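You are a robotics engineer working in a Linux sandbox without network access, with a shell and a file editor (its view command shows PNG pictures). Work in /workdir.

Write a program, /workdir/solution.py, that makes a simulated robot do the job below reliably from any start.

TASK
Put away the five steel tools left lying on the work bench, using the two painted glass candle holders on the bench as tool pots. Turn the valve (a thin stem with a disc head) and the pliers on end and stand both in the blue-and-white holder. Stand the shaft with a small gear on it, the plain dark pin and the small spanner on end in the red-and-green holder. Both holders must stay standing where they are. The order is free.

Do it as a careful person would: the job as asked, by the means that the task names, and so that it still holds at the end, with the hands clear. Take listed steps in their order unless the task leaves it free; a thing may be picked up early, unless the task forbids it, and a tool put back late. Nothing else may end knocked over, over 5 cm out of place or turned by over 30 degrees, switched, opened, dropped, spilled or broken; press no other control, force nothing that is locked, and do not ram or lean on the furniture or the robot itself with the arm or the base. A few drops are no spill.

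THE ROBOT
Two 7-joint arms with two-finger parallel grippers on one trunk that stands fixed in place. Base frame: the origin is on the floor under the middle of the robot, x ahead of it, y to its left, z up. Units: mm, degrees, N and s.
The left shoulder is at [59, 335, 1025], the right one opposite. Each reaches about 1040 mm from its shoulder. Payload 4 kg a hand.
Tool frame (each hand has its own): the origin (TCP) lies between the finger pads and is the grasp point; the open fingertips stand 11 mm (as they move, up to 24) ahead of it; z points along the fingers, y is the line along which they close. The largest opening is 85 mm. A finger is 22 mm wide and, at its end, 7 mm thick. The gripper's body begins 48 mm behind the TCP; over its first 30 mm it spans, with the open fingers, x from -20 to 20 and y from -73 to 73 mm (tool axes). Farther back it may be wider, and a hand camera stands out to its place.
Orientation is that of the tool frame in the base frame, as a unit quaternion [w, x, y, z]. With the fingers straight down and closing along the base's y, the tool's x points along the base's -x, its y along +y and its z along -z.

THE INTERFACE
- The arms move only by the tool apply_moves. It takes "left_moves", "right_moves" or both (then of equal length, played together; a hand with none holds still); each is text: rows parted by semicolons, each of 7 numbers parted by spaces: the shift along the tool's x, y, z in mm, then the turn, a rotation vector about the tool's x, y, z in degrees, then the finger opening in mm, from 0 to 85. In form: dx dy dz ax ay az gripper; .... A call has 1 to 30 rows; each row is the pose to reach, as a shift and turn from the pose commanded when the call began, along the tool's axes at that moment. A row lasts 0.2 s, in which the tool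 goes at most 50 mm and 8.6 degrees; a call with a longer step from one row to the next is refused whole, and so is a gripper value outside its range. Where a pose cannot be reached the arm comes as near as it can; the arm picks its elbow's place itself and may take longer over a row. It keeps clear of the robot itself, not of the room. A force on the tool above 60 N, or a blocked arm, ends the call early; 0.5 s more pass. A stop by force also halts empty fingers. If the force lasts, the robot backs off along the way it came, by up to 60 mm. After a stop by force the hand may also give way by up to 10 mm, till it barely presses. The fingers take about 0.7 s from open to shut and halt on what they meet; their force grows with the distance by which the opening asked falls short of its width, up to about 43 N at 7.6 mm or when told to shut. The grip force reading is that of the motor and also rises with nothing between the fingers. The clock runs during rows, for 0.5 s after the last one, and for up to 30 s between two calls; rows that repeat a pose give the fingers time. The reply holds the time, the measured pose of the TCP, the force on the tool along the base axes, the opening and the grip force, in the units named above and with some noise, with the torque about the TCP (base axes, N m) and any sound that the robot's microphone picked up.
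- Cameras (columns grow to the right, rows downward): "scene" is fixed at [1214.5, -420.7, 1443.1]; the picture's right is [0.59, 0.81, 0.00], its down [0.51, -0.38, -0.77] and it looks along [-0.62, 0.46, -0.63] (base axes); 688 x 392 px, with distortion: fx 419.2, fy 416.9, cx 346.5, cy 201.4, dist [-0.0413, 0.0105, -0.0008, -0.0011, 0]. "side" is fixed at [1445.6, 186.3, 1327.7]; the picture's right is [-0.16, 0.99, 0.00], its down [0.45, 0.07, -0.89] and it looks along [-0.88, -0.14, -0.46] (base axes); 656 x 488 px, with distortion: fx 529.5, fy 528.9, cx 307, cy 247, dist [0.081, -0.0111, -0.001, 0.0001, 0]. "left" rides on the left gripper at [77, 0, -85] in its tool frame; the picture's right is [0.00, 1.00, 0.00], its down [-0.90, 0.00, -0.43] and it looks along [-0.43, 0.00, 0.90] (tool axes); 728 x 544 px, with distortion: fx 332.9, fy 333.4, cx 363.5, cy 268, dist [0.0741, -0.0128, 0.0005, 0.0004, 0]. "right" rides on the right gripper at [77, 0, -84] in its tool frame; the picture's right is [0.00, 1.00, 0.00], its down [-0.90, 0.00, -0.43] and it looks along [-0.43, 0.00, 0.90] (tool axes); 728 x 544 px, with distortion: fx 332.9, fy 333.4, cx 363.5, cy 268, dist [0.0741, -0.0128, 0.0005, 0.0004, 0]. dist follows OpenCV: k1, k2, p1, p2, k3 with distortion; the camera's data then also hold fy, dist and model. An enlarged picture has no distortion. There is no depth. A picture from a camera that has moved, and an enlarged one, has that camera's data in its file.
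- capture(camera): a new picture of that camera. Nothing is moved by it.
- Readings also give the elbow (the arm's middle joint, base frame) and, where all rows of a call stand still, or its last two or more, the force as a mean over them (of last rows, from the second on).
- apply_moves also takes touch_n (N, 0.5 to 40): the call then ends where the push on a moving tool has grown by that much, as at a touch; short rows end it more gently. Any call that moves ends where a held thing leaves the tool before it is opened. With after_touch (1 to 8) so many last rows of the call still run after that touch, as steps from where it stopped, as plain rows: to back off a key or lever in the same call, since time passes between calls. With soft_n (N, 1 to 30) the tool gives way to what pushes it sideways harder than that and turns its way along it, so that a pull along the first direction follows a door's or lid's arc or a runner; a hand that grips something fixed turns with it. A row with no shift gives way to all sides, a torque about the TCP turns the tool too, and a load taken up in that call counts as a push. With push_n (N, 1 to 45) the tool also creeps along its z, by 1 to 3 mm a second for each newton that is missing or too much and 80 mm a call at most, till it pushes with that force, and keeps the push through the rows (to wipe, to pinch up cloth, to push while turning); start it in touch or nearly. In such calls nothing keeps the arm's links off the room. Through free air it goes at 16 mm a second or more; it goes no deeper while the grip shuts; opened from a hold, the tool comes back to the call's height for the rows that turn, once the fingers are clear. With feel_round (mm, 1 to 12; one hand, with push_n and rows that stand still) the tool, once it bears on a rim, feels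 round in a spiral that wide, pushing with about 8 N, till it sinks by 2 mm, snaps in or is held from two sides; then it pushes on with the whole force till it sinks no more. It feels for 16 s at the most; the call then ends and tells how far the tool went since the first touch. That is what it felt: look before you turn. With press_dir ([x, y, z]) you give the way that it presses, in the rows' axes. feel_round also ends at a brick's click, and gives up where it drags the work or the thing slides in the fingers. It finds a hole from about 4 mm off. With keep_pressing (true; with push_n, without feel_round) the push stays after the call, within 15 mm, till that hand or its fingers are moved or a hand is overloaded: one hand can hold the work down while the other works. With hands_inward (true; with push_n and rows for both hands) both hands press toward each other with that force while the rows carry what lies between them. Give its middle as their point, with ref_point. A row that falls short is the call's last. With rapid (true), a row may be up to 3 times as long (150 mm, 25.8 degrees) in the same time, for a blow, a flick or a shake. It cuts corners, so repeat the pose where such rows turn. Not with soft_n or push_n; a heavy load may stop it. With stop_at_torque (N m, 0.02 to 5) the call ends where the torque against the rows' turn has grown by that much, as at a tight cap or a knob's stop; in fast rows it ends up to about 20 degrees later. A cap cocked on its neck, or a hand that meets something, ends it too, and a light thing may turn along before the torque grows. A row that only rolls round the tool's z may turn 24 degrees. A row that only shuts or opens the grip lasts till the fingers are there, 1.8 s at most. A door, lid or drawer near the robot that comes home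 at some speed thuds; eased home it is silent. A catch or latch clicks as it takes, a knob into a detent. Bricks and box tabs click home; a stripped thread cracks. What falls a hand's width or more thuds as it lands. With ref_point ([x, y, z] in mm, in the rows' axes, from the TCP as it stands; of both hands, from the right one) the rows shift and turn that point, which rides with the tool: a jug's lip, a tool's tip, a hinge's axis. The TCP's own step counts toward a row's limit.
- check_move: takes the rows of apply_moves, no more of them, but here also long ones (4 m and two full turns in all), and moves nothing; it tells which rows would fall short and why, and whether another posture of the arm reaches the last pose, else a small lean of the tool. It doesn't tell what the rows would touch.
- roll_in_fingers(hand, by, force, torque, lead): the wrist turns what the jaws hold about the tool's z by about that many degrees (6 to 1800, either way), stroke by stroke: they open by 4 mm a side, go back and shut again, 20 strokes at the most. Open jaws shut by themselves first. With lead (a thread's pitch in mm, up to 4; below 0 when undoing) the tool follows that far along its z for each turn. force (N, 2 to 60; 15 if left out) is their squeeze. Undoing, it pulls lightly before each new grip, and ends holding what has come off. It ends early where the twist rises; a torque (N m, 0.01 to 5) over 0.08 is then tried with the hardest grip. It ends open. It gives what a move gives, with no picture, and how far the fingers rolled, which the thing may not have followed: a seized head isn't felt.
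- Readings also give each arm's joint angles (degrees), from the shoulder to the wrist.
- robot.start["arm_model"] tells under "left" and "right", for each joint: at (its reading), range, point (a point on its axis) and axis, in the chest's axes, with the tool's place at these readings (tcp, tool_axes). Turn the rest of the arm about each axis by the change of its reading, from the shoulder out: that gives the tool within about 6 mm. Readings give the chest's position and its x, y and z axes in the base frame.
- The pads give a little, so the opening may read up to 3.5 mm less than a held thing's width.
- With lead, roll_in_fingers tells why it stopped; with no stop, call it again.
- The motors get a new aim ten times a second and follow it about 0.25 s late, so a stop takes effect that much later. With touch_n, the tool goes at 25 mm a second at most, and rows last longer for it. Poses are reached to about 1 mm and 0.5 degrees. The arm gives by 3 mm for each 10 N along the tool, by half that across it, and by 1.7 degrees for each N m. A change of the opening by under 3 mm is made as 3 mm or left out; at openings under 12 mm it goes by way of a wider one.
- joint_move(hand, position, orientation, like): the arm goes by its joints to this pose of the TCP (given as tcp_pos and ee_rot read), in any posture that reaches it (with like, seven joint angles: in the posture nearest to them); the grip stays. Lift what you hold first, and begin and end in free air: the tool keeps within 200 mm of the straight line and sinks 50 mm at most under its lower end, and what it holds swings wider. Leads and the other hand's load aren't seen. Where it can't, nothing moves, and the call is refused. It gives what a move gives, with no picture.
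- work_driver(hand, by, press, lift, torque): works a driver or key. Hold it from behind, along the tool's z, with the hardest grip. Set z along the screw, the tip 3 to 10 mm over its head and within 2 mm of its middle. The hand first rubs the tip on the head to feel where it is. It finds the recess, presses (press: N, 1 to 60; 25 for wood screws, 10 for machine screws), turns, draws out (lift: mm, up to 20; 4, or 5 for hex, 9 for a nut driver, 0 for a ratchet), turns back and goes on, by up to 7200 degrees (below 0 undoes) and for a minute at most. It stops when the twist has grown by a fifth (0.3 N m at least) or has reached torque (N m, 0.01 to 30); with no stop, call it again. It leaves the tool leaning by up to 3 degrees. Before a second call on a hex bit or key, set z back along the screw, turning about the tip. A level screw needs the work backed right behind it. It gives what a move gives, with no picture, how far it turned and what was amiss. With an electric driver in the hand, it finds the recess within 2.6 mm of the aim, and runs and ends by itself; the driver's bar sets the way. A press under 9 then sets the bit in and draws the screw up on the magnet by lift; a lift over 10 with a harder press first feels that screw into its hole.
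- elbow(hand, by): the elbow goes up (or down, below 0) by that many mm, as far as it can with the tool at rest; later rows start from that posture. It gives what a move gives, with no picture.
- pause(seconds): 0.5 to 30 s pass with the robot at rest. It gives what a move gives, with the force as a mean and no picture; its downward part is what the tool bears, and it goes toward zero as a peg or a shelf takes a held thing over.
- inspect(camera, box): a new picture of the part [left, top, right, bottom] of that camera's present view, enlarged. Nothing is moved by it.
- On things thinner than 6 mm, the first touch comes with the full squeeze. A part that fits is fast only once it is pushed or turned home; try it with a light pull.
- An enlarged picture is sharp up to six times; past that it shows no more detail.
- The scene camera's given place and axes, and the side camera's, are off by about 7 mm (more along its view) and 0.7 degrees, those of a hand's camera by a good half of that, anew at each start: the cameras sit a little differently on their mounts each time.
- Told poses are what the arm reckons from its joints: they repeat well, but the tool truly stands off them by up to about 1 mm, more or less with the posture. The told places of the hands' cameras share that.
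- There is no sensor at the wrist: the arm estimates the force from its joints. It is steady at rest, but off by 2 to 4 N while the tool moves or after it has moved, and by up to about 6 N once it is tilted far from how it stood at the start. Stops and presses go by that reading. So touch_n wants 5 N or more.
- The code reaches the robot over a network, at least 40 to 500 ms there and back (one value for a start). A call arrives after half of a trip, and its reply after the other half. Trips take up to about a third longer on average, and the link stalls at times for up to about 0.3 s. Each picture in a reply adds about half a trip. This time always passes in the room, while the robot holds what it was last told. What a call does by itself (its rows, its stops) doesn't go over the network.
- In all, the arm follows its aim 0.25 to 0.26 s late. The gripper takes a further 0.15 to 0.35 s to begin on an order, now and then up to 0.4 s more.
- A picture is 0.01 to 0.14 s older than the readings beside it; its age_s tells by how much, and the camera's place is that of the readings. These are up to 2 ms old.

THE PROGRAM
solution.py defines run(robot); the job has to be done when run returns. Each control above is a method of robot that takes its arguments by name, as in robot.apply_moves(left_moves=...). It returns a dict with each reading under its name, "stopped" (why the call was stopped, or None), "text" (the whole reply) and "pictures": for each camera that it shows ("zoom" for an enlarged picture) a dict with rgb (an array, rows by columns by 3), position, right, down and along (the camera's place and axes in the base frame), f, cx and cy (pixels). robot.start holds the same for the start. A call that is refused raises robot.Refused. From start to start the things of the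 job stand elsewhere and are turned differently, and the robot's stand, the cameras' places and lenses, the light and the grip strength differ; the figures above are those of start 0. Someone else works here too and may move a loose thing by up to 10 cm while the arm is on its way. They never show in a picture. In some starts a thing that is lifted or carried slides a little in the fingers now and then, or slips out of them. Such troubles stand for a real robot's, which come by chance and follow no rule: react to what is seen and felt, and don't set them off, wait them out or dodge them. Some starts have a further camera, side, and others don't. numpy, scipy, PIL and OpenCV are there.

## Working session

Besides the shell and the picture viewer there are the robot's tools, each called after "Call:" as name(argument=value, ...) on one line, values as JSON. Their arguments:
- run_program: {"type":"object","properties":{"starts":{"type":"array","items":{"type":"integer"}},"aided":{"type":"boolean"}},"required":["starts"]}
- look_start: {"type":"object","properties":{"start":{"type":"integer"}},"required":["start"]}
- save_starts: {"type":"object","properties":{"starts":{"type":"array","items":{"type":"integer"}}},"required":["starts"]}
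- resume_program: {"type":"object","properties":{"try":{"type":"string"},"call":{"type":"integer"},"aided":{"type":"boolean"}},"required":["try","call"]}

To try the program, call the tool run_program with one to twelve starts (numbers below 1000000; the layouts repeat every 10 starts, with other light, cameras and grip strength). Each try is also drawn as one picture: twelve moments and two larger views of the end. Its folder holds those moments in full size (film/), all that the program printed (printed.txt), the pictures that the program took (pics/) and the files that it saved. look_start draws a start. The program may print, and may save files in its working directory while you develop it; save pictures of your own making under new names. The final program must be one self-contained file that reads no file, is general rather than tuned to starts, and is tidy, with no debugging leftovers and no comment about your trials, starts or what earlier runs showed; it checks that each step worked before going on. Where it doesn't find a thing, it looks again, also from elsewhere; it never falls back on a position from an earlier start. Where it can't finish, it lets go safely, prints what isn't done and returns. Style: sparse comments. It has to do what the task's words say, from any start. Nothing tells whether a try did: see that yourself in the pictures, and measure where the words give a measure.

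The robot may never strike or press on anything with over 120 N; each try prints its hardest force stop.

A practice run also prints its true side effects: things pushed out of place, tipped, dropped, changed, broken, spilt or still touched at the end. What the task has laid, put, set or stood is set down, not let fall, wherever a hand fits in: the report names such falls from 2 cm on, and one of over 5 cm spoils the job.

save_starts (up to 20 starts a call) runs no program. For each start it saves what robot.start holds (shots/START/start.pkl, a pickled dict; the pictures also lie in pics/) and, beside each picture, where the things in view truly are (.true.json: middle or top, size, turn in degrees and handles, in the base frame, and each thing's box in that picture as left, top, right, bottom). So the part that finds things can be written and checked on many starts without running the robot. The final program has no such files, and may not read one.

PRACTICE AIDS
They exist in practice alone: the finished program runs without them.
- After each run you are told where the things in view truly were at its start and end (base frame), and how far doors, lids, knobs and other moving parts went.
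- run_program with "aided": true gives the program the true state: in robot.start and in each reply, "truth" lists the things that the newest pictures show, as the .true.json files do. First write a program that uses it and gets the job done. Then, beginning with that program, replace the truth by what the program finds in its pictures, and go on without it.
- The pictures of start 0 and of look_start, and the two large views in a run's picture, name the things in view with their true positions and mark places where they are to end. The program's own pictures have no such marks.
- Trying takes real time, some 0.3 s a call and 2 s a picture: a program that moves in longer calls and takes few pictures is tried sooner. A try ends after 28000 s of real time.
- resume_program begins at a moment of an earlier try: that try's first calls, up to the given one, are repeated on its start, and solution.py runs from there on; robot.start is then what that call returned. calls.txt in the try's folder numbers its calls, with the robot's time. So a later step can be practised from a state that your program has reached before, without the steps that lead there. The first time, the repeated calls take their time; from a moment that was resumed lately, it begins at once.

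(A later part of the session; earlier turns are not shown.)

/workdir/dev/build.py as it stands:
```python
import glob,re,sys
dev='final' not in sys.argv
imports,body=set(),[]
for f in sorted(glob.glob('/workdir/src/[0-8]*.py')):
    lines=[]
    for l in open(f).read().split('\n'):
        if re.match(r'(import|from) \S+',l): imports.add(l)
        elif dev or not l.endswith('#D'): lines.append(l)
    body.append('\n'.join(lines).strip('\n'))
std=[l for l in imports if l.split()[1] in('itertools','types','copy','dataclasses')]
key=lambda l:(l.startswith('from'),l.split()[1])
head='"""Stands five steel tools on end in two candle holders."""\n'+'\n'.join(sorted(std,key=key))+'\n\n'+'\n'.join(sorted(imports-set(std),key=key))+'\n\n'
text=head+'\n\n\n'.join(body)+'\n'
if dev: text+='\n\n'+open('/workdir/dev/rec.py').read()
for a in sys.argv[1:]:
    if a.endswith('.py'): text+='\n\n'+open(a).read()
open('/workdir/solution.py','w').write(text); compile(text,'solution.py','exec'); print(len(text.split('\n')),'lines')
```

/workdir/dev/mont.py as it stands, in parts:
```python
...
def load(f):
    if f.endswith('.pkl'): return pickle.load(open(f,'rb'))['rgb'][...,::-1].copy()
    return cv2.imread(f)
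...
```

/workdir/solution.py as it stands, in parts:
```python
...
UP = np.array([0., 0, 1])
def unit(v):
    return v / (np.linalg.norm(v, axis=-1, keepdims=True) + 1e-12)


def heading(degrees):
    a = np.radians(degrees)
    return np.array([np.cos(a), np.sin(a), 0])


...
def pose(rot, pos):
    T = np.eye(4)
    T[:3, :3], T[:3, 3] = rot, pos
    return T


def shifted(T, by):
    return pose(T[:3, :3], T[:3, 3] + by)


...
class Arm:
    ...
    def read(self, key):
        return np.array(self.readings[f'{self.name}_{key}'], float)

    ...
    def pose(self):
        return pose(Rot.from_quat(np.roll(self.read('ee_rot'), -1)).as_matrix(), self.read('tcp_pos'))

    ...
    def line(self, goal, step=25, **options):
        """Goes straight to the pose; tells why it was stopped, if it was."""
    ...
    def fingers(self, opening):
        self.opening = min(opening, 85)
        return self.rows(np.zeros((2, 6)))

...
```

```bash
cd /workdir && python3 dev/sm.py 022 | cut -c1-250; grep -h backdrop runs/022*/log.txt | grep -v '\[1. 1.\]'
```

```text
022_start150 
  18 RELAY [28 the fingers missed the spanner ] 
  33 spanner r q.9(1>1) q.93(1>2) f2.0 S.97 5 
  68 RELAY {85 169| laid [ 787.1 -251.9  804.8] 2 -0.3} 
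  91 pin right q.97(1>1) q.95(1>1) f0.6 S.66 5/8 
  127 RELAY {145 278| laid [753.3 201.2 811.7] 0 -0.1} 
  151 shaft lef q.97(1>2) q.97(2>2) f1.6 S.93 5/8/8 
  187 RELAY {205 384| laid [815.8 152.7 810.4] 108 0.4} 
  211 valve lef q.96(2>1) q.97(1>1) f0.9 S.0 180 
  245 RELAY {262 483| laid [709.9 215.8 804.2] -17 -0.05} 
  267 pliers le q.94(4>4) q.93(3>3) f0.1 S.85 180/2 | 307 559| END real 910 cpu 42
022_start152 
  18 RELAY {34 97| laid [ 614.1 -311.3  801.9] 74 -0.29} 
  40 spanner r q.97(1>2) q.9(2>2) f2.0 S.96 7 
  74 RELAY {95 226| laid [ 685.5 -386.4  804.5] 157 -0.19} 
  101 pin right q.0(0>1) q.0(0>1) f-0.0 S.99 7/173 
  138 RELAY {159 366| laid [574.4  45.6 811.4] -143 0.41} 
  165 shaft rig q.99(0>1) q.97(1>1) f1.1 S.96 7/173/172 
  203 RELAY {221 500| laid [721.6 103.9 810.1] 91 0.75} 
  227 valve lef q.96(0>1) q.97(1>1) f1.4 S.99 180 
  261 RELAY {280 624| laid [591.1  97.9 803.9] 80 1.17} 
  286 pliers ri q.88(5>5) q.88(4>4) f1.3 S.8 180/3 | 332 729| END real 1111 cpu 45
022_start154 
  18 RELAY {32 81| laid [ 757.7 -232.6  802.1] -31 -0.35} 
  37 spanner r q.94(1>2) q.92(2>3) f-3.6 S.93 6 
  71 RELAY {89 184| laid [ 720.4 -222.   804.7] 60 -0.15} 
  95 pin right q.99(1>2) q.0(2>2) f-2.4 S.73 6/9 
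  130 RELAY {150 303| laid [639.3 108.7 811.6] -109 -1.25} 
  156 shaft lef q.94(1>1) q.97(1>0) f-0.9 S.92 6/9/8 
  190 RELAY {208 404| laid [771.5 104.  810.3] 91 -1.27} 
  214 valve lef q.94(0>1) q.95(1>1) f0.5 S.99 180 
  248 RELAY {266 509| laid [705.3 205.2 804.1] 57 -1.19} 
  272 pliers le q.95(4>4) q.95(4>4) f-0.8 S.9 180/3 | 315 598| END real 938 cpu 43
022_start158 
  18 RELAY {34 94| laid [ 650.5 -239.4  801.1] -129 0.64} 
  40 spanner r q.9(2>1) q.94(1>1) f1.7 S.92 174 
  84 RELAY {104 245| laid [ 680.2 -349.8  803.7] 79 0.74} 
  110 pin right q.97(1>1) q.97(1>1) f1.7 S.98 174/11 
  144 RELAY [157 the right arm was stopped (stopped (left hand)] SLIP[628.6 249.6 930 ] [158 the gear shaft slipped ] 
  162 shaft rig NP q.96(3>1) q.93(1>0) f1.2 S.98 174/11/7 
  204 RELAY {222 480| laid [771.9 103.7 809.3] 91 1.52} 
  227 valve lef q.97(2>0) q.97(1>0) f0.4 S.99 180 
  261 RELAY {280 597| laid [609.1  55.2 803.1] 61 1.7} 
  286 pliers ri q.85(3>2) q.87(4>4) f0.5 S.77 180/3 | 330 694| END real 1134 cpu 45
022_start159 
  18 RELAY {35 89| laid [ 665.2 -120.2  802. ] 131 -0.38} 
  41 spanner l q.98(0>1) q.93(1>1) f-1.0 S.96 175 
  80 RELAY {98 207| laid [ 752.9 -204.4  804.6] -5 0.23} 
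  104 pin right q.0(1>0) q.95(0>2) f2.0 S.96 175/8 
  140 RELAY {159 326| laid [650.5 220.1 811.5] -63 0.73} 
  164 shaft lef q.96(1>1) q.95(1>1) f0.3 S.97 175/8/7 
  198 RELAY {216 427| laid [772.7 154.3 810.2] 92 0.01} 
  222 valve lef q.96(2>1) q.97(1>1) f-0.3 S.99 180 
  256 RELAY {275 533| laid [765.8 424.  804. ] 78 0.39} 
  281 pliers le q.96(4>4) q.85(4>4) f-1.8 S.87 180/0 | 324 620| END real 991 cpu 44
022_start161 
  18 RELAY {34 86| laid [ 758.2 -242.5  801.9] 66 0.29} 
  39 spanner r q.96(2>1) q.82(1>2) f1.6 S.96 6 
  73 RELAY {93 192| laid [ 751.8 -278.   804.5] 38 0.29} 
  99 pin right q.99(4>0) q.0(0>0) f0.3 S.98 6/8 
  134 RELAY {154 310| laid [744.   58.2 811.4] 11 -0.81} 
  159 shaft rig q.0(4>1) q.97(1>1) f-0.1 S.95 6/8/42 
  196 RELAY {213 422| laid [817.4 102.5 810.1] 100 -0.4} 
  218 valve lef q.97(2>2) q.97(2>2) f-2.0 S.99 180 
  252 RELAY {270 526| laid [718.4 -40.1 803.9] 25 -0.55} 
  275 pliers le q.9(4>4) q.84(4>4) f-4.5 S.88 180/3 | 313 612| END real 1052 cpu 46
022_start163 
  18 RELAY {35 93| laid [ 655.  -160.4  802.8] 149 -0.18} 
  40 spanner l q.97(3>2) q.95(2>1) f-0.5 S.95 175 
  81 RELAY {103 234| laid [ 772.9 -272.1  805.4] -65 1.32} 
  108 pin right q.0(2>0) q.0(0>0) f-0.5 S.83 175/41 
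  141 RELAY {159 347| laid [690.9 171.3 812.3] -28 -1.28} 
  165 shaft lef q.94(2>1) q.95(0>1) f-1.1 S.94 175/41/7 
  198 RELAY {214 452| laid [772.1 153.6 811. ] 92 -1.4} 
  219 valve lef q.96(1>2) q.98(2>1) f-1.4 S.99 180 
  253 RELAY {270 559| laid [681.  201.4 804.8] -27 -0.72} 
  275 pliers le q.93(5>5) q.94(4>4) f-1.6 S.9 180/4 | 317 642| END real 1078 cpu 45
022_start166 
  18 RELAY {34 83| laid [ 689.3 -191.5  802.5] 33 -0.0} 
  39 spanner r q.89(1>0) q.94(1>1) f0.2 S.98 4 
  73 RELAY {90 186| laid [ 741.6 -273.6  805.1] 37 0.7} 
  95 pin right q.98(0>0) q.0(0>0) f-0.5 S.77 4/7 
  129 RELAY SLIP[628.7 250.3 872.1] [141 the gear shaft slipped ] 
  146 shaft lef SLIP[595.5 205.2 866.1] [160 the gear shaft slipped ] 
  165 shaft rig q.0(2>1) q.96(1>1) f0.4 S.96 4/7/9 
  206 RELAY {227 455| laid [772.8 103.8 810.7] 92 -0.72} 
  232 valve lef q.96(1>1) q.97(0>2) f-1.2 S.99 180 
  266 RELAY {284 559| laid [694.1 249.2 804.5] 72 0.66} 
  290 pliers le q.97(4>4) q.89(4>4) f1.1 S.9 180/3 | 333 644| END real 1019 cpu 48
281 515| backdrop [0.7 0.9]
306 679| backdrop [0.8 0.9]
286 543| backdrop [0.2 0.3]
290 556| backdrop [0.9 1. ]
304 646| backdrop [0.9 1. ]
295 567| backdrop [0.3 0.7]
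299 577| backdrop [0.9 1. ]
232 455| backdrop [0.6 0.6]
121 271| backdrop [0.8 1. ]
289 594| backdrop [0.2 0.8]
293 602| backdrop [0.9 1. ]
304 592| backdrop [0.1 0.6]
308 604| backdrop [0.9 1. ]
```

```bash
cd /workdir && sed -n '/PLAN pin/,/stood/p' runs/022_start163/log.txt | grep -v "travel\|route" | cut -c1-230;  sed -n '/PLAN gear/,/stood/p' runs/022_start161/log.txt | grep -v "travel\|route" | cut -c1-230; cat dev/dn.py; python3 dev/dn.py 022 pin shaft spanner
```

```text
108 240| PLAN pin right (-1, 37, 9, 7, 1, -14, 0) 8.3 3.3
109 247| post 3.0 [ 130. -225. -150.] [-0.6  0.8 -0.1]
112 254| spot pin 1.05 [ 773.6 -272.2  805.4] 115.3 err[0.6 0.8 0.4] tilt 90/0
115 265| touch 801.23 stopped in row 21 (right hand): the force on the tool changed by as much as was asked; the commanded pose now lies on the row's line, as far along as the tool got [-0.1  2.3  1.1]
117 266| spot pin 0.91 [ 773.2 -271.7  805.4] 115.5 err[0.2 1.3 0.4] tilt 90/0
119 269| grip 9.5 9 35.6 [ 0.5  2.6 -1.2] [-0.3 -0.4  0.2]
121 271| backdrop [0.8 1. ]
126 280| holder red 0.83 [ 793.1 -160.4  800.8] err[-0.9  0.6]
126 280| held [-2.   0.3  0.4] 1.0 0.54
126 280| in hand 1.0 err[0.9 0.4 2.2] tilt 7/83 err[ 0.3 -0.1  0.3] tilt 7/83
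126 280| place 1.4 lean 7.0 dir 65.0 [ 8.5 18.1  6.5] 36.01
129 283| holder red 0.79 [ 792.9 -160.2  800.8] err[-1.1  0.8]
129 283| held [0.4 0.3 0.3] 1.0 0.63
129 283| in hand 1.0 err[ 0.1  0.2 -0.4] tilt 6/83 err[-0.4 -0.   0.1] tilt 6/83
129 283| place 1.6 lean 7.0 dir 65.0 [ 8.5 18.1  6.5] 1.73
133 293| floor -0.5 [0.9 5.5 1.4] 9.5
135 293| holder red 0.77 [ 793.  -159.2  800.8] err[0.  0.8]
135 293| down err[-0.2  0.1  0.5] tilt 6/83
141 301| holder red 0.76 [ 792.9 -160.4  800.8] err[-0.1 -0.4]
141 301| standing [32.6 -3.1 -4.8] 0.83 0.42
141 301| standing [37.8 18.7 -3.5] 0.83 0.43
141 301| standing [41.7 42.3 -3.4] 0.74 1.0
141 301| stood 0.83 err[-5.7 23.6  9.7] tilt 41/86 [('spanner', 'err[0.6 2.8 0.8] tilt 175/86'), ('pin', 'err[ 7.6 24.8  9.5] tilt 41/83')]
159 316| PLAN gear shaft right (1, -40, 9, 35, 1, 0, 0) 0.0 0.5
164 332| post 4.7 [  88. -330. -308.] [-0.1  1.   0. ]
167 338| spot gear shaft 0.88 [739.8  65.1 811.4] 13.7 err[-3.2 -1.9  0.4] tilt 90/0
170 349| touch 799.78 stopped in row 20 (right hand): the force on the tool changed by as much as was asked; the commanded pose now lies on the row's line, as far along as the tool got [-1.1 -0.2  1.7]
172 350| spot gear shaft 0.84 [739.8  65.  811.4] 13.6 err[-3.2 -2.   0.4] tilt 90/0
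174 353| grip 9.2 9 28.3 [-0.2 -0.4 -0.6] [0.1 0.3 0.1]
176 355| backdrop [1. 1.]
181 364| holder red 0.69 [ 844.7 -233.5  799.9] err[-1.3 -0.5]
181 364| held [ 4.1 -0.6  0.4] 1.0 0.71
181 364| in hand 1.0 err[-0.1 -1.1  3.5] tilt 6/84 err[-0.6 -1.1 -0.7] tilt 6/84
181 364| place 0.1 lean 6.0 dir -175.0 [-13.4  -1.2   6.4] 37.77
184 367| holder red 0.65 [ 844.4 -233.9  799.9] err[-1.6 -0.9]
184 367| held [-0.9  0.2  0.2] 0.97 0.69
184 367| in hand 0.97 err[-0.9  0.3 -0.4] tilt 6/84 err[-0.9  0.3  0.5] tilt 6/84
184 367| place 0.1 lean 6.0 dir -175.0 [-13.4  -1.2   6.4] 2.21
188 377| floor -0.1 [-0.1 -1.5  1.8] 9.2
190 377| holder red 0.78 [ 844.2 -233.1  799.9] err[-1.8 -0.1]
190 377| down err[-2.  -0.6  0.5] tilt 7/84
196 384| holder red 0.71 [ 844.9 -233.8  799.9] err[-1.1 -0.8]
196 384| standing [-29.   11.5   5.8] 0.66 0.57
196 384| standing [-30.4  27.1   1.3] 0.92 0.68
196 384| standing [-2.2 32.7  6.2] 0.95 0.64
196 384| stood 0.95 err[-2.1  2.8  0.4] tilt 42/51 [('spanner', 'err[-0.3 -0.1 -0.1] tilt 6/86'), ('pin', 'err[ 0.5 -0.4 -0.4] tilt 8/83'), ('gear shaft', 'err[-14.3   0.7  12.5] tilt 42/84')]
"""dn.py 011: for each release: truth of tool relative to the holder just before release and after"""
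import sys,glob,pickle,re,numpy as np
np.set_printoptions(suppress=True,precision=1,linewidth=200)
N={'spanner':'old spanner','pin':'steel drift pin','shaft':'pinion shaft','valve':'engine valve','pliers':'pair of pliers'}
for d in sorted(glob.glob('/workdir/runs/%s_start*'%sys.argv[1])):
    L=open(d+'/log.txt').read().split('\n'); start,calls=pickle.load(open(d+'/calls.pkl','rb'))
    for i,l in enumerate(L):
        if '| PLAN' in l: name=l.split('PLAN ')[1].split(' (')[0].split()[-2]; ch=l.split(' (')[1].split(')')[0]
        if '| place' in l: pl=l
        if '| floor' in l: fl=l
        if '| holder' in l and 'err' in l: herr=re.search(r'err\[[^\]]*\]',l).group(0)
        if '| down' in l and name in sys.argv[2:]:
            c=int(l.split()[0]); tr=calls[c-1][2].get('truth',[])+calls[c-2][2].get('truth',[])
            t=[x for x in tr if x['name']==N[name]]; h=[x for x in tr if x['name']=='candle holder' and (x['size'][0]==48)==(name in('valve','pliers'))]
            st=next((x for x in L[i:i+12] if '| stood' in x),'')
            rel=np.array(t[0]['centre'])-h[0]['top'] if t and h else None
            print(d[-3:],name,ch[:13],'lean',re.search(r'lean (\S+) dir (\S+)',pl).groups(),'f',fl.split('floor ')[1].split(']')[0]+']','h',herr,'| r %.1f z %.0f tilt %s'%(np.hypot(*rel[:2]),rel[2],t[0].get('tilt')) if rel is not None else '', '->',re.findall(r'tilt (\S+)/',st)[:1])
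150 spanner 1, -33, 23.6, lean ('4.5', '65.0') f 2.0 [1.8 0.7 0. ] h err[-0.3  1. ] | r 26.8 z 49 tilt 5 -> ['5']
150 pin 1, -37, 9, 35 lean ('7.0', '-25.0') f 0.6 [ 3.7  1.1 -0.4] h err[-0.   0.8] | r 25.1 z 47 tilt 7 -> ['8']
150 shaft 1, -40, 9, 35 lean ('6.0', '-175.0') f 1.6 [-0.5  1.1  0.2] h err[1.5 0.7] | r 18.1 z 56 tilt 6 -> ['8']
152 spanner 1, -33, 23.6, lean ('4.5', '-35.0') f 2.0 [2.  0.1 0.3] h err[-1.6  1.3] | r 26.6 z 49 tilt 5 -> ['7']
152 pin -1, 37, 9, 45 lean ('7.0', '55.0') f -0.0 [1.2 0.7 0. ] h err[-1.6 -0.9] | r 26.6 z 47 tilt 173 -> ['173']
152 shaft -1, 40, 9, 35 lean ('6.0', '-175.0') f 1.1 [1.9 1.7 0.8] h err[-0.2  0.6] | r 19.1 z 56 tilt 173 -> ['172']
154 spanner 1, -33, 23.6, lean ('4.5', '65.0') f -3.6 [ 1.5 -0.7  5.9] h err[-1.   0.2] | r 26.9 z 49 tilt 4 -> ['6']
154 pin 1, -37, 9, 45 lean ('7.0', '-35.0') f -2.4 [-0.4 -2.4  3.7] h err[-2.  1.] | r 23.9 z 47 tilt 8 -> ['9']
154 shaft 1, -40, 9, 35 lean ('6.0', '-175.0') f -0.9 [0.2 0.  2.5] h err[-1.  -0.8] | r 18.1 z 56 tilt 7 -> ['8']
158 spanner -1, 37, 9.3,  lean ('4.5', '65.0') f 1.7 [ 1.6 -1.5  2.4] h err[-1.7 -0.1] | r 27.3 z 49 tilt 175 -> ['174']
158 pin 1, -37, 9, 45 lean ('7.0', '-35.0') f 1.7 [ 1.2 -0.7 -0.7] h err[-0.7  0.7] | r 24.7 z 47 tilt 9 -> ['11']
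158 shaft 1, -40, 9, 35 lean ('6.0', '-175.0') f 1.2 [ 1.  -1.8 -0.8] h err[ 0.7 -0.3] | r 19.0 z 56 tilt 5 -> ['7']
159 spanner -1, 37, 9.3,  lean ('4.5', '-35.0') f -1.0 [-2.6 -1.3 -0.4] h err[ 0.4 -0.9] | r 28.6 z 49 tilt 175 -> ['175']
159 pin -1, 37, 9, 45 lean ('7.0', '65.0') f 2.0 [-4.1 -3.2  1.8] h err[-0.2  0.3] | r 25.5 z 47 tilt 8 -> ['8']
159 shaft 1, -40, 9, 35 lean ('6.0', '-175.0') f 0.3 [-1.9 -1.7 -1. ] h err[1.4 0.1] | r 19.2 z 56 tilt 6 -> ['7']
161 spanner 1, -33, 23.6, lean ('4.5', '-35.0') f 1.6 [-0.1 -1.7  0.7] h err[-1.3  0.8] | r 28.0 z 49 tilt 5 -> ['6']
161 pin 1, -37, 9, 45 lean ('7.0', '65.0') f 0.3 [0.  0.  1.1] h err[-1.9 -0.1] | r 23.8 z 47 tilt 8 -> ['8']
161 shaft 1, -40, 9, 35 lean ('6.0', '-175.0') f -0.1 [-0.1 -1.5  1.8] h err[-1.8 -0.1] | r 19.1 z 56 tilt 7 -> ['42']
163 spanner -1, 37, 9.3,  lean ('4.5', '-35.0') f -0.5 [-1.5 -0.2  5.9] h err[ 0.2 -1.8] | r 28.4 z 49 tilt 176 -> ['175']
163 pin -1, 37, 9, 7, lean ('7.0', '65.0') f -0.5 [0.9 5.5 1.4] h err[0.  0.8] | r 25.5 z 47 tilt 6 -> ['41']
163 shaft 1, -40, 9, 35 lean ('6.0', '-175.0') f -1.1 [-2.7 -0.5  1. ] h err[ 0.7 -0.4] | r 19.2 z 56 tilt 6 -> ['7']
166 spanner 1, -33, 23.6, lean ('4.5', '65.0') f 0.2 [-1.7  0.1  2.7] h err[ 0.5 -0.1] | r 27.3 z 49 tilt 4 -> ['4']
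166 pin 1, -37, 9, 35 lean ('7.0', '-25.0') f -0.5 [-2.1  1.9  1.6] h err[0.2 0. ] | r 26.0 z 47 tilt 7 -> ['7']
166 shaft 1, -40, 9, 35 lean ('6.0', '-175.0') f 0.4 [-1.7  1.1  1.6] h err[ 0.4 -0.4] | r 19.0 z 56 tilt 8 -> ['9']
```

```bash
cd /workdir && python3 - <<'E'
import pickle
for d,lo,hi in (('022_start161',186,197),('022_start163',131,142)):
    s,c=pickle.load(open('runs/%s/calls.pkl'%d,'rb'))
    for i in range(lo,hi):
        n,k,r=c[i-1]
        kk={a:(b.split(';')[-1]+' x%d'%len(b.split(';')) if isinstance(b,str) else b) for a,b in k.items()}
        print(i,n,kk,r.get('right_tcp_pos'),r.get('right_width'),r.get('right_contact_force'),r.get('time_s'),(r.get('stopped') or '')[:30])
    print()
E
cat dev/e6.py | head -30
```

```text
186 apply_moves {'right_moves': '59.43 0.35 32.53 0.23 0.22 -0.19 0.00 x14', 'touch_n': 8} [806.5, -237.2, 927.8] 9.2 [-0.4, -1.0, -0.1] 372.2 
187 apply_moves {'right_moves': '9.93 0.01 3.23 -0.42 0.04 0.05 0.00 x6', 'touch_n': 8} [805.0, -237.7, 917.4] 9.2 [-0.3, -1.8, -0.1] 374.0 
188 apply_moves {'right_moves': '10.78 0.31 6.98 0.19 0.05 -0.04 0.00 x13', 'touch_n': 5} [805.5, -237.2, 912.5] 9.2 [-0.1, -1.5, 1.8] 376.6 stopped in row 10 (right hand)
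189 capture {'camera': 'right x1'} None None None None 
190 inspect {'camera': 'left x1', 'box': [199, 86, 530, 334]} None None None None 
191 apply_moves {'right_moves': '0.00 0.00 0.00 0.00 0.00 0.00 18.00 x2'} [805.4, -237.3, 912.4] 18.0 [0.5, -1.9, 0.9] 378.6 
192 apply_moves {'right_moves': '-18.16 0.07 -52.21 0.11 -0.30 0.00 18.00 x7'} [768.6, -240.9, 953.3] 18.0 [-0.4, -1.3, 0.9] 380.7 
193 apply_moves {'right_moves': '-43.98 0.39 -24.00 0.10 -0.11 0.01 18.00 x3'} [767.9, -240.1, 1003.7] 18.0 [-0.4, -1.5, -0.1] 381.9 
194 apply_moves {'right_moves': '0.00 0.00 0.00 0.00 0.00 0.00 85.00 x2'} [767.8, -239.9, 1003.8] 85.3 [-0.5, -1.5, -0.2] 383.9 
195 capture {'camera': 'right x1'} None None None None 
196 inspect {'camera': 'left x1', 'box': [199, 86, 530, 334]} None None None None 

131 apply_moves {'right_moves': '65.96 4.50 14.70 0.16 -0.14 0.09 0.00 x14', 'touch_n': 8} [788.6, -145.1, 911.6] 9.5 [-0.9, 6.6, 0.9] 288.1 
132 apply_moves {'right_moves': '9.72 1.58 3.72 0.08 0.04 0.05 0.00 x6', 'touch_n': 8} [789.2, -144.1, 901.5] 9.5 [0.3, 4.5, 1.5] 290.0 
133 apply_moves {'right_moves': '13.04 0.49 1.98 -0.42 -0.13 -0.05 0.00 x14', 'touch_n': 5} [789.1, -144.1, 895.8] 9.5 [0.9, 5.5, 1.4] 293.2 stopped in row 13 (right hand)
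134 capture {'camera': 'right x1'} None None None None 
135 inspect {'camera': 'left x1', 'box': [124, 36, 602, 393]} None None None None 
136 apply_moves {'right_moves': '0.00 0.00 0.00 0.00 0.00 0.00 18.00 x2'} [789.1, -144.0, 895.8] 18.5 [1.2, 6.1, 0.7] 295.4 
137 apply_moves {'right_moves': '-22.82 -1.48 -50.33 0.02 0.23 0.27 18.00 x7'} [753.1, -168.9, 929.2] 18.5 [1.0, 5.0, 0.6] 297.4 
138 apply_moves {'right_moves': '-48.16 -2.25 -11.16 0.13 0.03 -0.46 18.00 x2'} [751.8, -169.5, 978.4] 18.5 [0.8, 6.8, -0.2] 298.5 
139 apply_moves {'right_moves': '0.00 0.00 0.00 0.00 0.00 0.00 85.00 x2'} [752.0, -169.1, 978.3] 85.1 [1.1, 6.8, -0.6] 300.6 
140 capture {'camera': 'right x1'} None None None None 
141 inspect {'camera': 'left x1', 'box': [124, 36, 602, 393]} None None None None 

def run(robot):
    rd=dict(robot.start)
    robot.start['pictures']=robot.capture(camera='right')['pictures']; a=Arm(robot,'right',rd); a.opening=0
    def show(tag):
        r=robot.inspect(camera='right',box=[250,200,480,372])
        print(tag,a.pose[:3,3].round(1),a.width,[(t['name'][:7],t['centre'],t.get('tilt')) for t in r['truth'] if t['name'] in('old spanner','steel drift pin','pinion shaft')])
    print(a.pose.round(2))
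    show('before')
    a.fingers(18); show('open'); a.wait(1); show('wait')
    d=unit(0.5*UP-a.pose[:3,2])
    for i in range(5):
        a.nudge(7*d); show('back')
```

```bash
cd /workdir && cat > /tmp/exp.py <<'E'
import numpy as np
def run(robot):
    def show(tag):
        r=robot.inspect(camera='left',box=[260,130,460,280])
        print(tag,[(t['name'][:7],t['centre'],t.get('tilt')) for t in r['truth'] if t['name'] in('pinion shaft',)])
    show('before')
    robot.apply_moves(right_moves='0 0 0 0 0 0 18;0 0 0 0 0 0 18'); show('open')
    robot.pause(seconds=1.5); show('wait')
    for i in range(4):
        robot.apply_moves(right_moves='-2.6 0 -7.46 0 0 0 18'); show('back')
E
cp /tmp/exp.py solution.py
```

```text
(no output)
```

Call:
resume_program(try="022_start161", call=190, aided=true)

```text
start 161: the program ran to its end; ended at 385 s after 13 calls; force stops 0; side effects: none; picture: runs/023_start161/film.png
truly, at the start (base frame, mm): engine valve middle [822.0, 103.0, 810.0], turned 32.0 degrees; candle holder top [773.0, -92.0, 806.0], turned -179.0 degrees; pinion shaft middle [714.0, 250.0, 812.0], turned -90.0 degrees; candle holder top [846.0, -234.0, 806.0], turned -128.0 degrees; steel drift pin middle [783.0, -350.0, 805.0], turned -90.0 degrees; old spanner middle [721.0, -250.0, 802.0], turned -90.0 degrees; pair of pliers middle [752.0, 373.0, 804.0], turned -90.0 degrees; painted candle holder middle [773.0, -92.0, 837.0], turned -117.0 degrees; painted candle holder middle [846.0, -234.0, 837.0], turned -58.0 degrees
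truly, at the end (base frame, mm): engine valve middle [822.0, 103.0, 810.0], turned 32.0 degrees; candle holder top [773.0, -92.0, 806.0], turned -179.0 degrees; pinion shaft middle [826.0, -235.0, 862.0], turned 140.0 degrees; candle holder top [846.0, -233.0, 806.0], turned -129.0 degrees; steel drift pin middle [855.0, -211.0, 853.0], turned 141.0 degrees; old spanner middle [868.0, -250.0, 855.0], turned 54.0 degrees; pair of pliers middle [752.0, 373.0, 804.0], turned -90.0 degrees; painted candle holder middle [846.0, -233.0, 837.0], turned -59.0 degrees; painted candle holder middle [773.0, -92.0, 837.0], turned -117.0 degrees; corded bracelet middle [950.0, -190.0, 808.0], turned -90.0 degrees; leather strap middle [915.0, -400.0, 802.0], turned -92.0 degrees; leather strap middle [970.0, -380.0, 802.0], turned -90.0 degrees; ribbon bracelet middle [1025.0, -100.0, 812.0], turned -90.0 degrees; leather key fob middle [950.0, -10.0, 803.0], turned -90.0 degrees; brown fob rivet middle [950.0, 5.0, 810.0], slid to 0.0 (shut 0.0, open 3.0); strap drawer middle [807.0, -50.0, 669.0], slid to 0.0 (shut 0.0, open 320.0)
truly, parts that move: pliers handle turns from 0 (shut) to 28 (open) degrees: -0 at the start, -0 to -0 on the way, -0 at the end; tag drawer slides from 0 (shut) to 320 (open) mm: 0 at the start, 0 to 0 on the way, 0 at the end; press lever turns from 0 (shut) to 63 (open) degrees: -0 at the start, -0 to -0 on the way, -0 at the end; burnisher switch turns from 0 (shut) to 60 (open) degrees: 0 at the start, 0 to 0 on the way, 0 at the end; brown fob key ring turns from -120 (shut) to 120 (open) degrees: -0.1 at the start, -0.1 to -0.1 on the way, -0.1 at the end; brown fob rivet slides from 0 (shut) to 3 (open) mm: 0 at the start, 0 to 0 on the way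, 0 at the end; strap drawer slides from 0 (shut) to 320 (open) mm: 0 at the start, 0 to 0 on the way, 0 at the end; tool drawer slides from 0 (shut) to 320 (open) mm: 0 at the start, 0 to 0 on the way, 0 at the end
before [('pinion ', [827.0, -235.0, 862.0], 7)]
open [('pinion ', [826.0, -235.0, 862.0], 8)]
wait [('pinion ', [826.0, -235.0, 862.0], 8)]
back [('pinion ', [826.0, -235.0, 862.0], 8)]
back [('pinion ', [826.0, -235.0, 862.0], 8)]
back [('pinion ', [826.0, -235.0, 862.0], 8)]
back [('pinion ', [826.0, -235.0, 862.0], 8)]
```

```bash
cd /workdir && python3 - <<'E'
import pickle
s,c=pickle.load(open('runs/022_start161/calls.pkl','rb'))
moves=[c[i-1][1]['right_moves'] for i in (191,192,193,194)]
open('solution.py','w').write('''
MOVES=%r
def run(robot):
    def show(tag):
        r=robot.inspect(camera='left',box=[260,130,460,280])
        print(tag,[(t['name'][:7],t['centre'],t.get('tilt')) for t in r['truth'] if t['name'] in('pinion shaft',)])
    for i,m in enumerate(MOVES):
        robot.apply_moves(right_moves=m)
        if i: show(i)
    robot.pause(seconds=5); show('wait')
'''%moves)
E
cat solution.py | cut -c1-400
```

```text
MOVES=['0.00 0.00 0.00 0.00 0.00 0.00 18.00;0.00 0.00 0.00 0.00 0.00 0.00 18.00', '-2.59 0.01 -7.46 0.02 -0.04 0.00 18.00;-5.19 0.02 -14.92 0.03 -0.09 0.00 18.00;-7.78 0.03 -22.38 0.05 -0.13 0.00 18.00;-10.38 0.04 -29.83 0.06 -0.17 0.00 18.00;-12.97 0.05 -37.29 0.08 -0.22 0.00 18.00;-15.57 0.06 -44.75 0.09 -0.26 0.00 18.00;-18.16 0.07 -52.21 0.11 -0.30 0.00 18.00', '-14.66 0.13 -8.00 0.03 -0.04 0.
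def run(robot):
    def show(tag):
        r=robot.inspect(camera='left',box=[260,130,460,280])
        print(tag,[(t['name'][:7],t['centre'],t.get('tilt')) for t in r['truth'] if t['name'] in('pinion shaft',)])
    for i,m in enumerate(MOVES):
        robot.apply_moves(right_moves=m)
        if i: show(i)
    robot.pause(seconds=5); show('wait')
```

Call:
resume_program(try="022_start161", call=190, aided=true)

```text
start 161: the program ran to its end; ended at 390 s after 9 calls; force stops 0; side effects: none; picture: runs/024_start161/film.png
truly, at the start (base frame, mm): engine valve middle [822.0, 103.0, 810.0], turned 32.0 degrees; candle holder top [773.0, -92.0, 806.0], turned -179.0 degrees; pinion shaft middle [714.0, 250.0, 812.0], turned -90.0 degrees; candle holder top [846.0, -234.0, 806.0], turned -128.0 degrees; steel drift pin middle [783.0, -350.0, 805.0], turned -90.0 degrees; old spanner middle [721.0, -250.0, 802.0], turned -90.0 degrees; pair of pliers middle [752.0, 373.0, 804.0], turned -90.0 degrees; painted candle holder middle [773.0, -92.0, 837.0], turned -117.0 degrees; painted candle holder middle [846.0, -234.0, 837.0], turned -58.0 degrees
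truly, at the end (base frame, mm): engine valve middle [822.0, 103.0, 810.0], turned 32.0 degrees; candle holder top [773.0, -92.0, 806.0], turned -179.0 degrees; pinion shaft middle [826.0, -235.0, 862.0], turned 140.0 degrees; candle holder top [846.0, -233.0, 806.0], turned -129.0 degrees; steel drift pin middle [855.0, -211.0, 853.0], turned 141.0 degrees; old spanner middle [868.0, -250.0, 855.0], turned 54.0 degrees; pair of pliers middle [752.0, 373.0, 804.0], turned -90.0 degrees; painted candle holder middle [846.0, -233.0, 837.0], turned -59.0 degrees; painted candle holder middle [773.0, -92.0, 837.0], turned -117.0 degrees; corded bracelet middle [950.0, -190.0, 808.0], turned -90.0 degrees; leather strap middle [915.0, -400.0, 802.0], turned -92.0 degrees; leather strap middle [970.0, -380.0, 802.0], turned -90.0 degrees; ribbon bracelet middle [1025.0, -100.0, 812.0], turned -90.0 degrees; leather key fob middle [950.0, -10.0, 803.0], turned -90.0 degrees; brown fob rivet middle [950.0, 5.0, 810.0], slid to 0.0 (shut 0.0, open 3.0); brown fob key ring middle [950.0, 32.0, 803.0], turned to -0.1 degrees (shut -120.0, open 120.0)
truly, parts that move: brown fob rivet slides from 0 (shut) to 3 (open) mm: 0 at the start, 0 to 0 on the way, 0 at the end; brown fob key ring turns from -120 (shut) to 120 (open) degrees: -0.1 at the start, -0.1 to -0.1 on the way, -0.1 at the end
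1 [('pinion ', [826.0, -235.0, 862.0], 8)]
2 [('pinion ', [826.0, -235.0, 862.0], 8)]
3 [('pinion ', [826.0, -235.0, 862.0], 8)]
wait [('pinion ', [826.0, -235.0, 862.0], 8)]
```

```bash
cd /workdir && python3 dev/build.py >/dev/null && cat > /tmp/tail.py <<'E'

def run(robot):
    rd=dict(robot.start)
    robot.start['pictures']=robot.capture(camera='right')['pictures']; a=Arm(robot,'right',rd); a.opening=0
    def tilt():
        r=robot.inspect(camera='left',box=[260,130,460,280])
        t=[t for t in r['truth'] if t['name']=='pinion shaft'][0]
        h=[t for t in r['truth'] if t['name']=='candle holder' and t['size'][0]!=48][0]
        return t['tilt'],(np.array(t['centre'])-h['top']).tolist()
    P=a.pose; out=heading(-175); away=55*unit(0.5*UP-P[:3,2])
    for rad,lift in [(0,0),(0,-1),(0,-2),(1,-1),(2,-1),(0,1),(0,2),(-1,0),(-2,0),(0,4),(-2,2),(-4,0),(-3,4),(-6,0)]:
        Q=shifted(P,rad*out+lift*UP)
        a.line(shifted(P,3*UP)); a.line(shifted(Q,3*UP)); a.line(Q,step=1)
        b=tilt(); f=a.read('contact_force')
        a.fingers(18); o=tilt()
        a.line(shifted(Q,away),step=8); e=tilt()
        print(rad,lift,f,b,o[0],e)
        if e[0]>25: break
        a.line(P,step=8); a.fingers(0)
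E
cat /tmp/tail.py >> solution.py && python3 -c "compile(open('solution.py').read(),'s','exec')"
```

```text
(no output)
```

Call:
resume_program(try="022_start161", call=190, aided=true)

```text
start 161: the program ran to its end; ended at 384 s after 9 calls; force stops 0; side effects: none; picture: runs/025_start161/film.png
truly, at the start (base frame, mm): engine valve middle [822.0, 103.0, 810.0], turned 32.0 degrees; candle holder top [773.0, -92.0, 806.0], turned -179.0 degrees; pinion shaft middle [714.0, 250.0, 812.0], turned -90.0 degrees; candle holder top [846.0, -234.0, 806.0], turned -128.0 degrees; steel drift pin middle [783.0, -350.0, 805.0], turned -90.0 degrees; old spanner middle [721.0, -250.0, 802.0], turned -90.0 degrees; pair of pliers middle [752.0, 373.0, 804.0], turned -90.0 degrees; painted candle holder middle [773.0, -92.0, 837.0], turned -117.0 degrees; painted candle holder middle [846.0, -234.0, 837.0], turned -58.0 degrees
truly, at the end (base frame, mm): engine valve middle [822.0, 103.0, 810.0], turned 32.0 degrees; candle holder top [773.0, -92.0, 806.0], turned -179.0 degrees; pinion shaft middle [840.0, -237.0, 850.0], turned 123.0 degrees; candle holder top [846.0, -233.0, 806.0], turned -129.0 degrees; steel drift pin middle [856.0, -211.0, 853.0], turned 141.0 degrees; old spanner middle [869.0, -250.0, 855.0], turned 53.0 degrees; pair of pliers middle [752.0, 373.0, 804.0], turned -90.0 degrees; painted candle holder middle [846.0, -233.0, 837.0], turned -59.0 degrees; painted candle holder middle [773.0, -92.0, 837.0], turned -117.0 degrees; corded bracelet middle [950.0, -190.0, 808.0], turned -90.0 degrees; leather strap middle [915.0, -400.0, 802.0], turned -92.0 degrees; leather strap middle [970.0, -380.0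, 802.0], turned -90.0 degrees; ribbon bracelet middle [1025.0, -100.0, 812.0], turned -90.0 degrees; leather key fob middle [950.0, -10.0, 803.0], turned -90.0 degrees; brown fob rivet middle [950.0, 5.0, 810.0], slid to 0.0 (shut 0.0, open 3.0); brown fob key ring middle [950.0, 32.0, 803.0], turned to -0.1 degrees (shut -120.0, open 120.0)
truly, parts that move: brown fob rivet slides from 0 (shut) to 3 (open) mm: 0 at the start, 0 to 0 on the way, 0 at the end; brown fob key ring turns from -120 (shut) to 120 (open) degrees: -0.1 at the start, -0.1 to -0.1 on the way, -0.1 at the end
0 0 [-0.4 -0.9  0.6] (7, [-19.0, -2.0, 56.0]) 9 (42, [-6.0, -4.0, 44.0])
```

```bash
cd /workdir && python3 dev/build.py >/dev/null && cat > /tmp/tail.py <<'E'

def run(robot):
    rd=dict(robot.start)
    robot.start['pictures']=robot.capture(camera='right')['pictures']; a=Arm(robot,'right',rd); a.opening=0
    def tilt():
        r=robot.inspect(camera='left',box=[260,130,460,280])
        t=[t for t in r['truth'] if t['name']=='pinion shaft'][0]
        robot.inspect(camera='right',box=[250,200,480,372])
        return t['tilt'],t['centre'],a.pose[:3,3].round(1).tolist()
    P=a.pose; out=heading(-175); away=55*unit(0.5*UP-P[:3,2])
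    for k in range(4):
        a.line(shifted(P,3*UP)); a.line(shifted(P,3*UP)); a.line(P,step=1)
        print('held',tilt())
        a.fingers(18); print('open',tilt())
        robot.pause(seconds=2); print('wait',tilt())
        for s in (0.12,0.25,0.4,1):
            a.line(shifted(P,away*s),step=8); e=tilt(); print(s,e)
        if e[0]>25: break
        a.line(P,step=8); a.fingers(0)
E
cat /tmp/tail.py >> solution.py && python3 -c "compile(open('solution.py').read(),'s','exec')"
```

```text
(no output)
```

Call:
resume_program(try="022_start161", call=190, aided=true)

```text
start 161: the program ran to its end; ended at 391 s after 24 calls; force stops 0; side effects: none; picture: runs/026_start161/film.png
truly, at the start (base frame, mm): engine valve middle [822.0, 103.0, 810.0], turned 32.0 degrees; candle holder top [773.0, -92.0, 806.0], turned -179.0 degrees; pinion shaft middle [714.0, 250.0, 812.0], turned -90.0 degrees; candle holder top [846.0, -234.0, 806.0], turned -128.0 degrees; steel drift pin middle [783.0, -350.0, 805.0], turned -90.0 degrees; old spanner middle [721.0, -250.0, 802.0], turned -90.0 degrees; pair of pliers middle [752.0, 373.0, 804.0], turned -90.0 degrees; painted candle holder middle [773.0, -92.0, 837.0], turned -117.0 degrees; painted candle holder middle [846.0, -234.0, 837.0], turned -58.0 degrees
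truly, at the end (base frame, mm): engine valve middle [822.0, 103.0, 810.0], turned 32.0 degrees; candle holder top [773.0, -92.0, 806.0], turned -179.0 degrees; pinion shaft middle [840.0, -235.0, 850.0], turned 128.0 degrees; candle holder top [846.0, -233.0, 806.0], turned -129.0 degrees; steel drift pin middle [856.0, -211.0, 853.0], turned 141.0 degrees; old spanner middle [868.0, -250.0, 855.0], turned 54.0 degrees; pair of pliers middle [752.0, 373.0, 804.0], turned -90.0 degrees; painted candle holder middle [846.0, -233.0, 837.0], turned -59.0 degrees; painted candle holder middle [773.0, -92.0, 837.0], turned -117.0 degrees; corded bracelet middle [950.0, -190.0, 808.0], turned -90.0 degrees; leather strap middle [915.0, -400.0, 802.0], turned -92.0 degrees; leather strap middle [970.0, -380.0, 802.0], turned -90.0 degrees; ribbon bracelet middle [1025.0, -100.0, 812.0], turned -90.0 degrees; leather key fob middle [950.0, -10.0, 803.0], turned -90.0 degrees; brown fob rivet middle [950.0, 5.0, 810.0], slid to 0.0 (shut 0.0, open 3.0); brown fob key ring middle [950.0, 32.0, 803.0], turned to -0.1 degrees (shut -120.0, open 120.0)
truly, parts that move: brown fob rivet slides from 0 (shut) to 3 (open) mm: 0 at the start, 0 to 0 on the way, 0 at the end; brown fob key ring turns from -120 (shut) to 120 (open) degrees: -0.1 at the start, -0.1 to -0.1 on the way, -0.1 at the end
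held (7, [827.0, -235.0, 862.0], [805.8, -237.5, 912.5])
open (9, [825.0, -238.0, 862.0], [805.8, -237.6, 912.5])
wait (9, [825.0, -238.0, 862.0], [805.8, -237.6, 912.5])
0.12 (43, [840.0, -235.0, 850.0], [801.0, -237.2, 917.5])
0.25 (43, [840.0, -235.0, 850.0], [796.5, -238.7, 921.7])
0.4 (43, [840.0, -235.0, 850.0], [789.9, -238.1, 928.9])
1 (43, [840.0, -235.0, 850.0], [769.5, -240.4, 953.8])
```

```bash
cd /workdir && ls runs/026_start161/pics | head -30; python3 - <<'E'
import cv2,glob,numpy as np
f=sorted(glob.glob('runs/026_start161/pics/*zoom*.png'))
print(f[:8])
ims=[cv2.resize(cv2.imread(x),(480,360)) for x in f[:8]]
cv2.imwrite('/tmp/m.png',np.vstack([np.hstack(ims[0::2]),np.hstack(ims[1::2])]))
E
```

```text
228_zoom.json
228_zoom.png
229_right.json
229_right.png
233_zoom.json
233_zoom.png
234_zoom.json
234_zoom.png
236_zoom.json
236_zoom.png
237_zoom.json
237_zoom.png
239_zoom.json
239_zoom.png
240_zoom.json
240_zoom.png
242_zoom.json
242_zoom.png
243_zoom.json
243_zoom.png
245_zoom.json
245_zoom.png
246_zoom.json
246_zoom.png
248_zoom.json
248_zoom.png
249_zoom.json
249_zoom.png
251_zoom.json
251_zoom.png
['runs/026_start161/pics/228_zoom.png', 'runs/026_start161/pics/233_zoom.png', 'runs/026_start161/pics/234_zoom.png', 'runs/026_start161/pics/236_zoom.png', 'runs/026_start161/pics/237_zoom.png', 'runs/026_start161/pics/239_zoom.png', 'runs/026_start161/pics/240_zoom.png', 'runs/026_start161/pics/242_zoom.png']
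```

View /tmp/m.png

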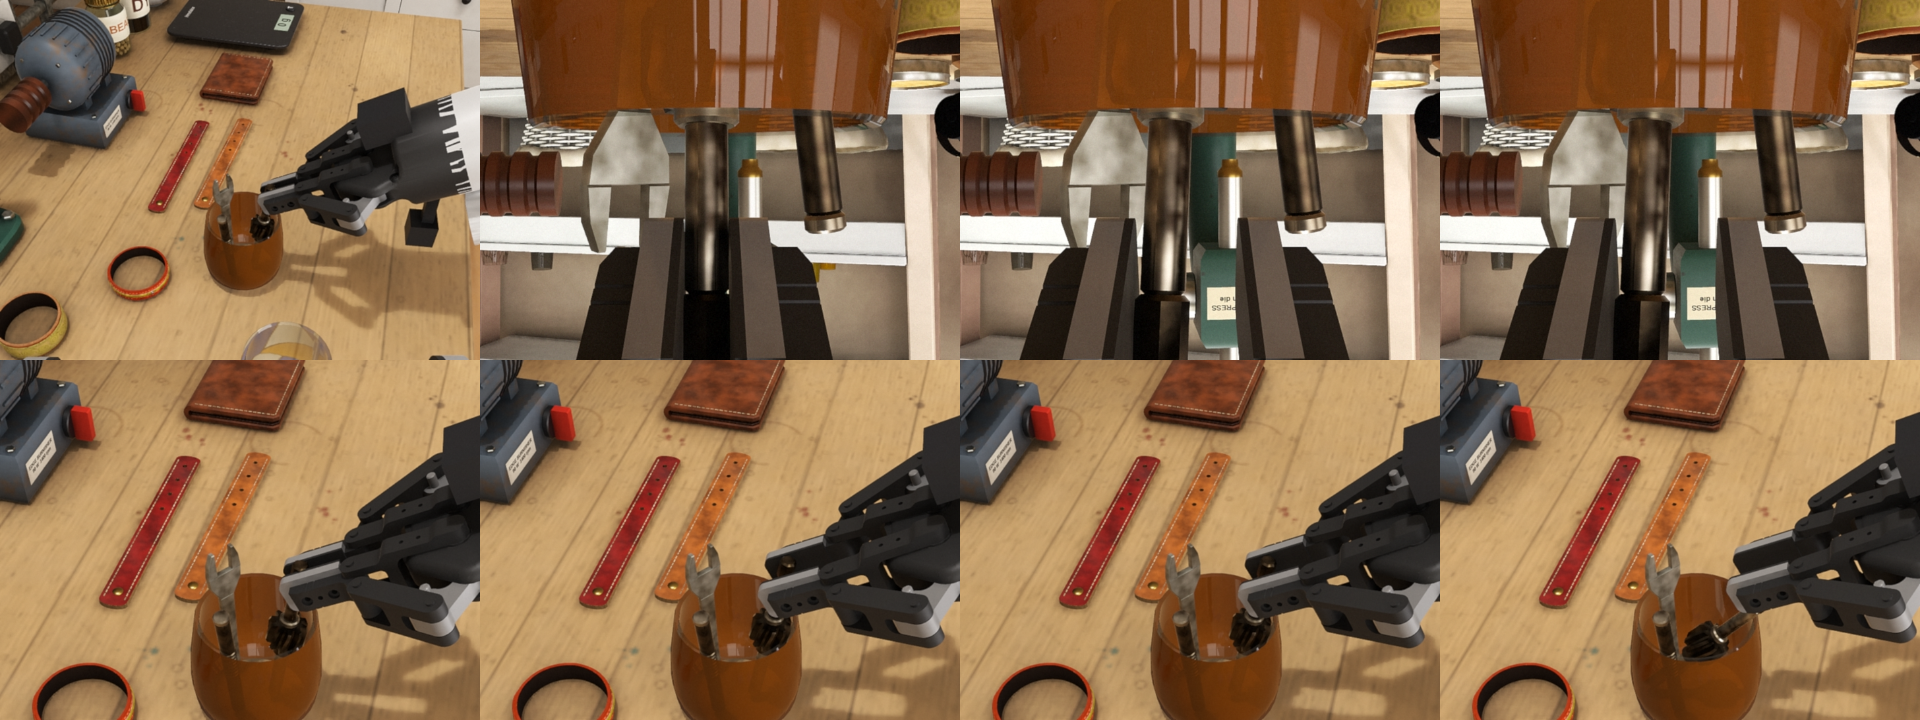

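```bash
cd /workdir && python3 dev/build.py >/dev/null && cat > /tmp/tail.py <<'E'

def run(robot):
    rd=dict(robot.start)
    robot.start['pictures']=robot.capture(camera='right')['pictures']; a=Arm(robot,'right',rd); a.opening=0
    def tilt():
        r=robot.inspect(camera='left',box=[260,130,460,280])
        t=[t for t in r['truth'] if t['name']=='pinion shaft'][0]
        return t['tilt'],[int(v) for v in t['centre'][:2]]
    P=a.pose; out=heading(-175); away=55*unit(0.5*UP-P[:3,2]); rng=np.random.default_rng(1)
    for k in range(16):
        Q=P if k==0 else shifted(P,np.r_[rng.normal(size=2)*1.0,0])
        a.line(shifted(P,3*UP)); a.line(shifted(Q,3*UP)); a.line(Q,step=1)
        o=[tilt()]
        a.fingers(18); o.append(tilt())
        a.fingers(24); a.fingers(30); o.append(tilt())
        a.line(shifted(Q,away),step=8); o.append(tilt()); print(*o)
        if o[-1][0]>25: break
        a.line(P,step=8); a.fingers(0)
E
cat /tmp/tail.py >> solution.py && python3 -c "compile(open('solution.py').read(),'s','exec')"
```

```text
(no output)
```

Call:
resume_program(try="022_start161", call=190, aided=true)

```text
start 161: the program ran to its end; ended at 455 s after 77 calls; force stops 0; side effects: none; picture: runs/027_start161/film.png
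truly, at the start (base frame, mm): engine valve middle [822.0, 103.0, 810.0], turned 32.0 degrees; candle holder top [773.0, -92.0, 806.0], turned -179.0 degrees; pinion shaft middle [714.0, 250.0, 812.0], turned -90.0 degrees; candle holder top [846.0, -234.0, 806.0], turned -128.0 degrees; steel drift pin middle [783.0, -350.0, 805.0], turned -90.0 degrees; old spanner middle [721.0, -250.0, 802.0], turned -90.0 degrees; pair of pliers middle [752.0, 373.0, 804.0], turned -90.0 degrees; painted candle holder middle [773.0, -92.0, 837.0], turned -117.0 degrees; painted candle holder middle [846.0, -234.0, 837.0], turned -58.0 degrees
truly, at the end (base frame, mm): engine valve middle [822.0, 103.0, 810.0], turned 32.0 degrees; candle holder top [773.0, -92.0, 806.0], turned -179.0 degrees; pinion shaft middle [836.0, -235.0, 850.0], turned 146.0 degrees; candle holder top [841.0, -234.0, 806.0], turned -133.0 degrees; steel drift pin middle [853.0, -212.0, 853.0], turned 137.0 degrees; old spanner middle [863.0, -252.0, 855.0], turned 49.0 degrees; pair of pliers middle [752.0, 373.0, 804.0], turned -90.0 degrees; painted candle holder middle [841.0, -234.0, 837.0], turned -64.0 degrees; painted candle holder middle [773.0, -92.0, 837.0], turned -117.0 degrees; corded bracelet middle [950.0, -190.0, 808.0], turned -90.0 degrees; leather strap middle [915.0, -400.0, 802.0], turned -92.0 degrees; leather strap middle [970.0, -380.0, 802.0], turned -90.0 degrees; ribbon bracelet middle [1025.0, -100.0, 812.0], turned -90.0 degrees; leather key fob middle [950.0, -10.0, 803.0], turned -90.0 degrees; brown fob rivet middle [950.0, 5.0, 810.0], slid to 0.0 (shut 0.0, open 3.0); brown fob key ring middle [950.0, 32.0, 803.0], turned to -0.1 degrees (shut -120.0, open 120.0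)
truly, parts that move: brown fob rivet slides from 0 (shut) to 3 (open) mm: 0 at the start, 0 to 0 on the way, 0 at the end; brown fob key ring turns from -120 (shut) to 120 (open) degrees: -0.1 at the start, -0.1 to -0.1 on the way, -0.1 at the end
(7, [827, -235]) (9, [825, -238]) (9, [825, -238]) (9, [825, -238])
(8, [826, -235]) (9, [825, -238]) (10, [825, -238]) (10, [825, -238])
(9, [824, -237]) (9, [823, -238]) (9, [823, -238]) (9, [823, -238])
(9, [824, -235]) (12, [822, -237]) (12, [822, -237]) (12, [822, -237])
(13, [822, -235]) (14, [821, -237]) (14, [821, -237]) (14, [821, -237])
(17, [822, -236]) (42, [836, -235]) (42, [836, -235]) (42, [836, -235])
```

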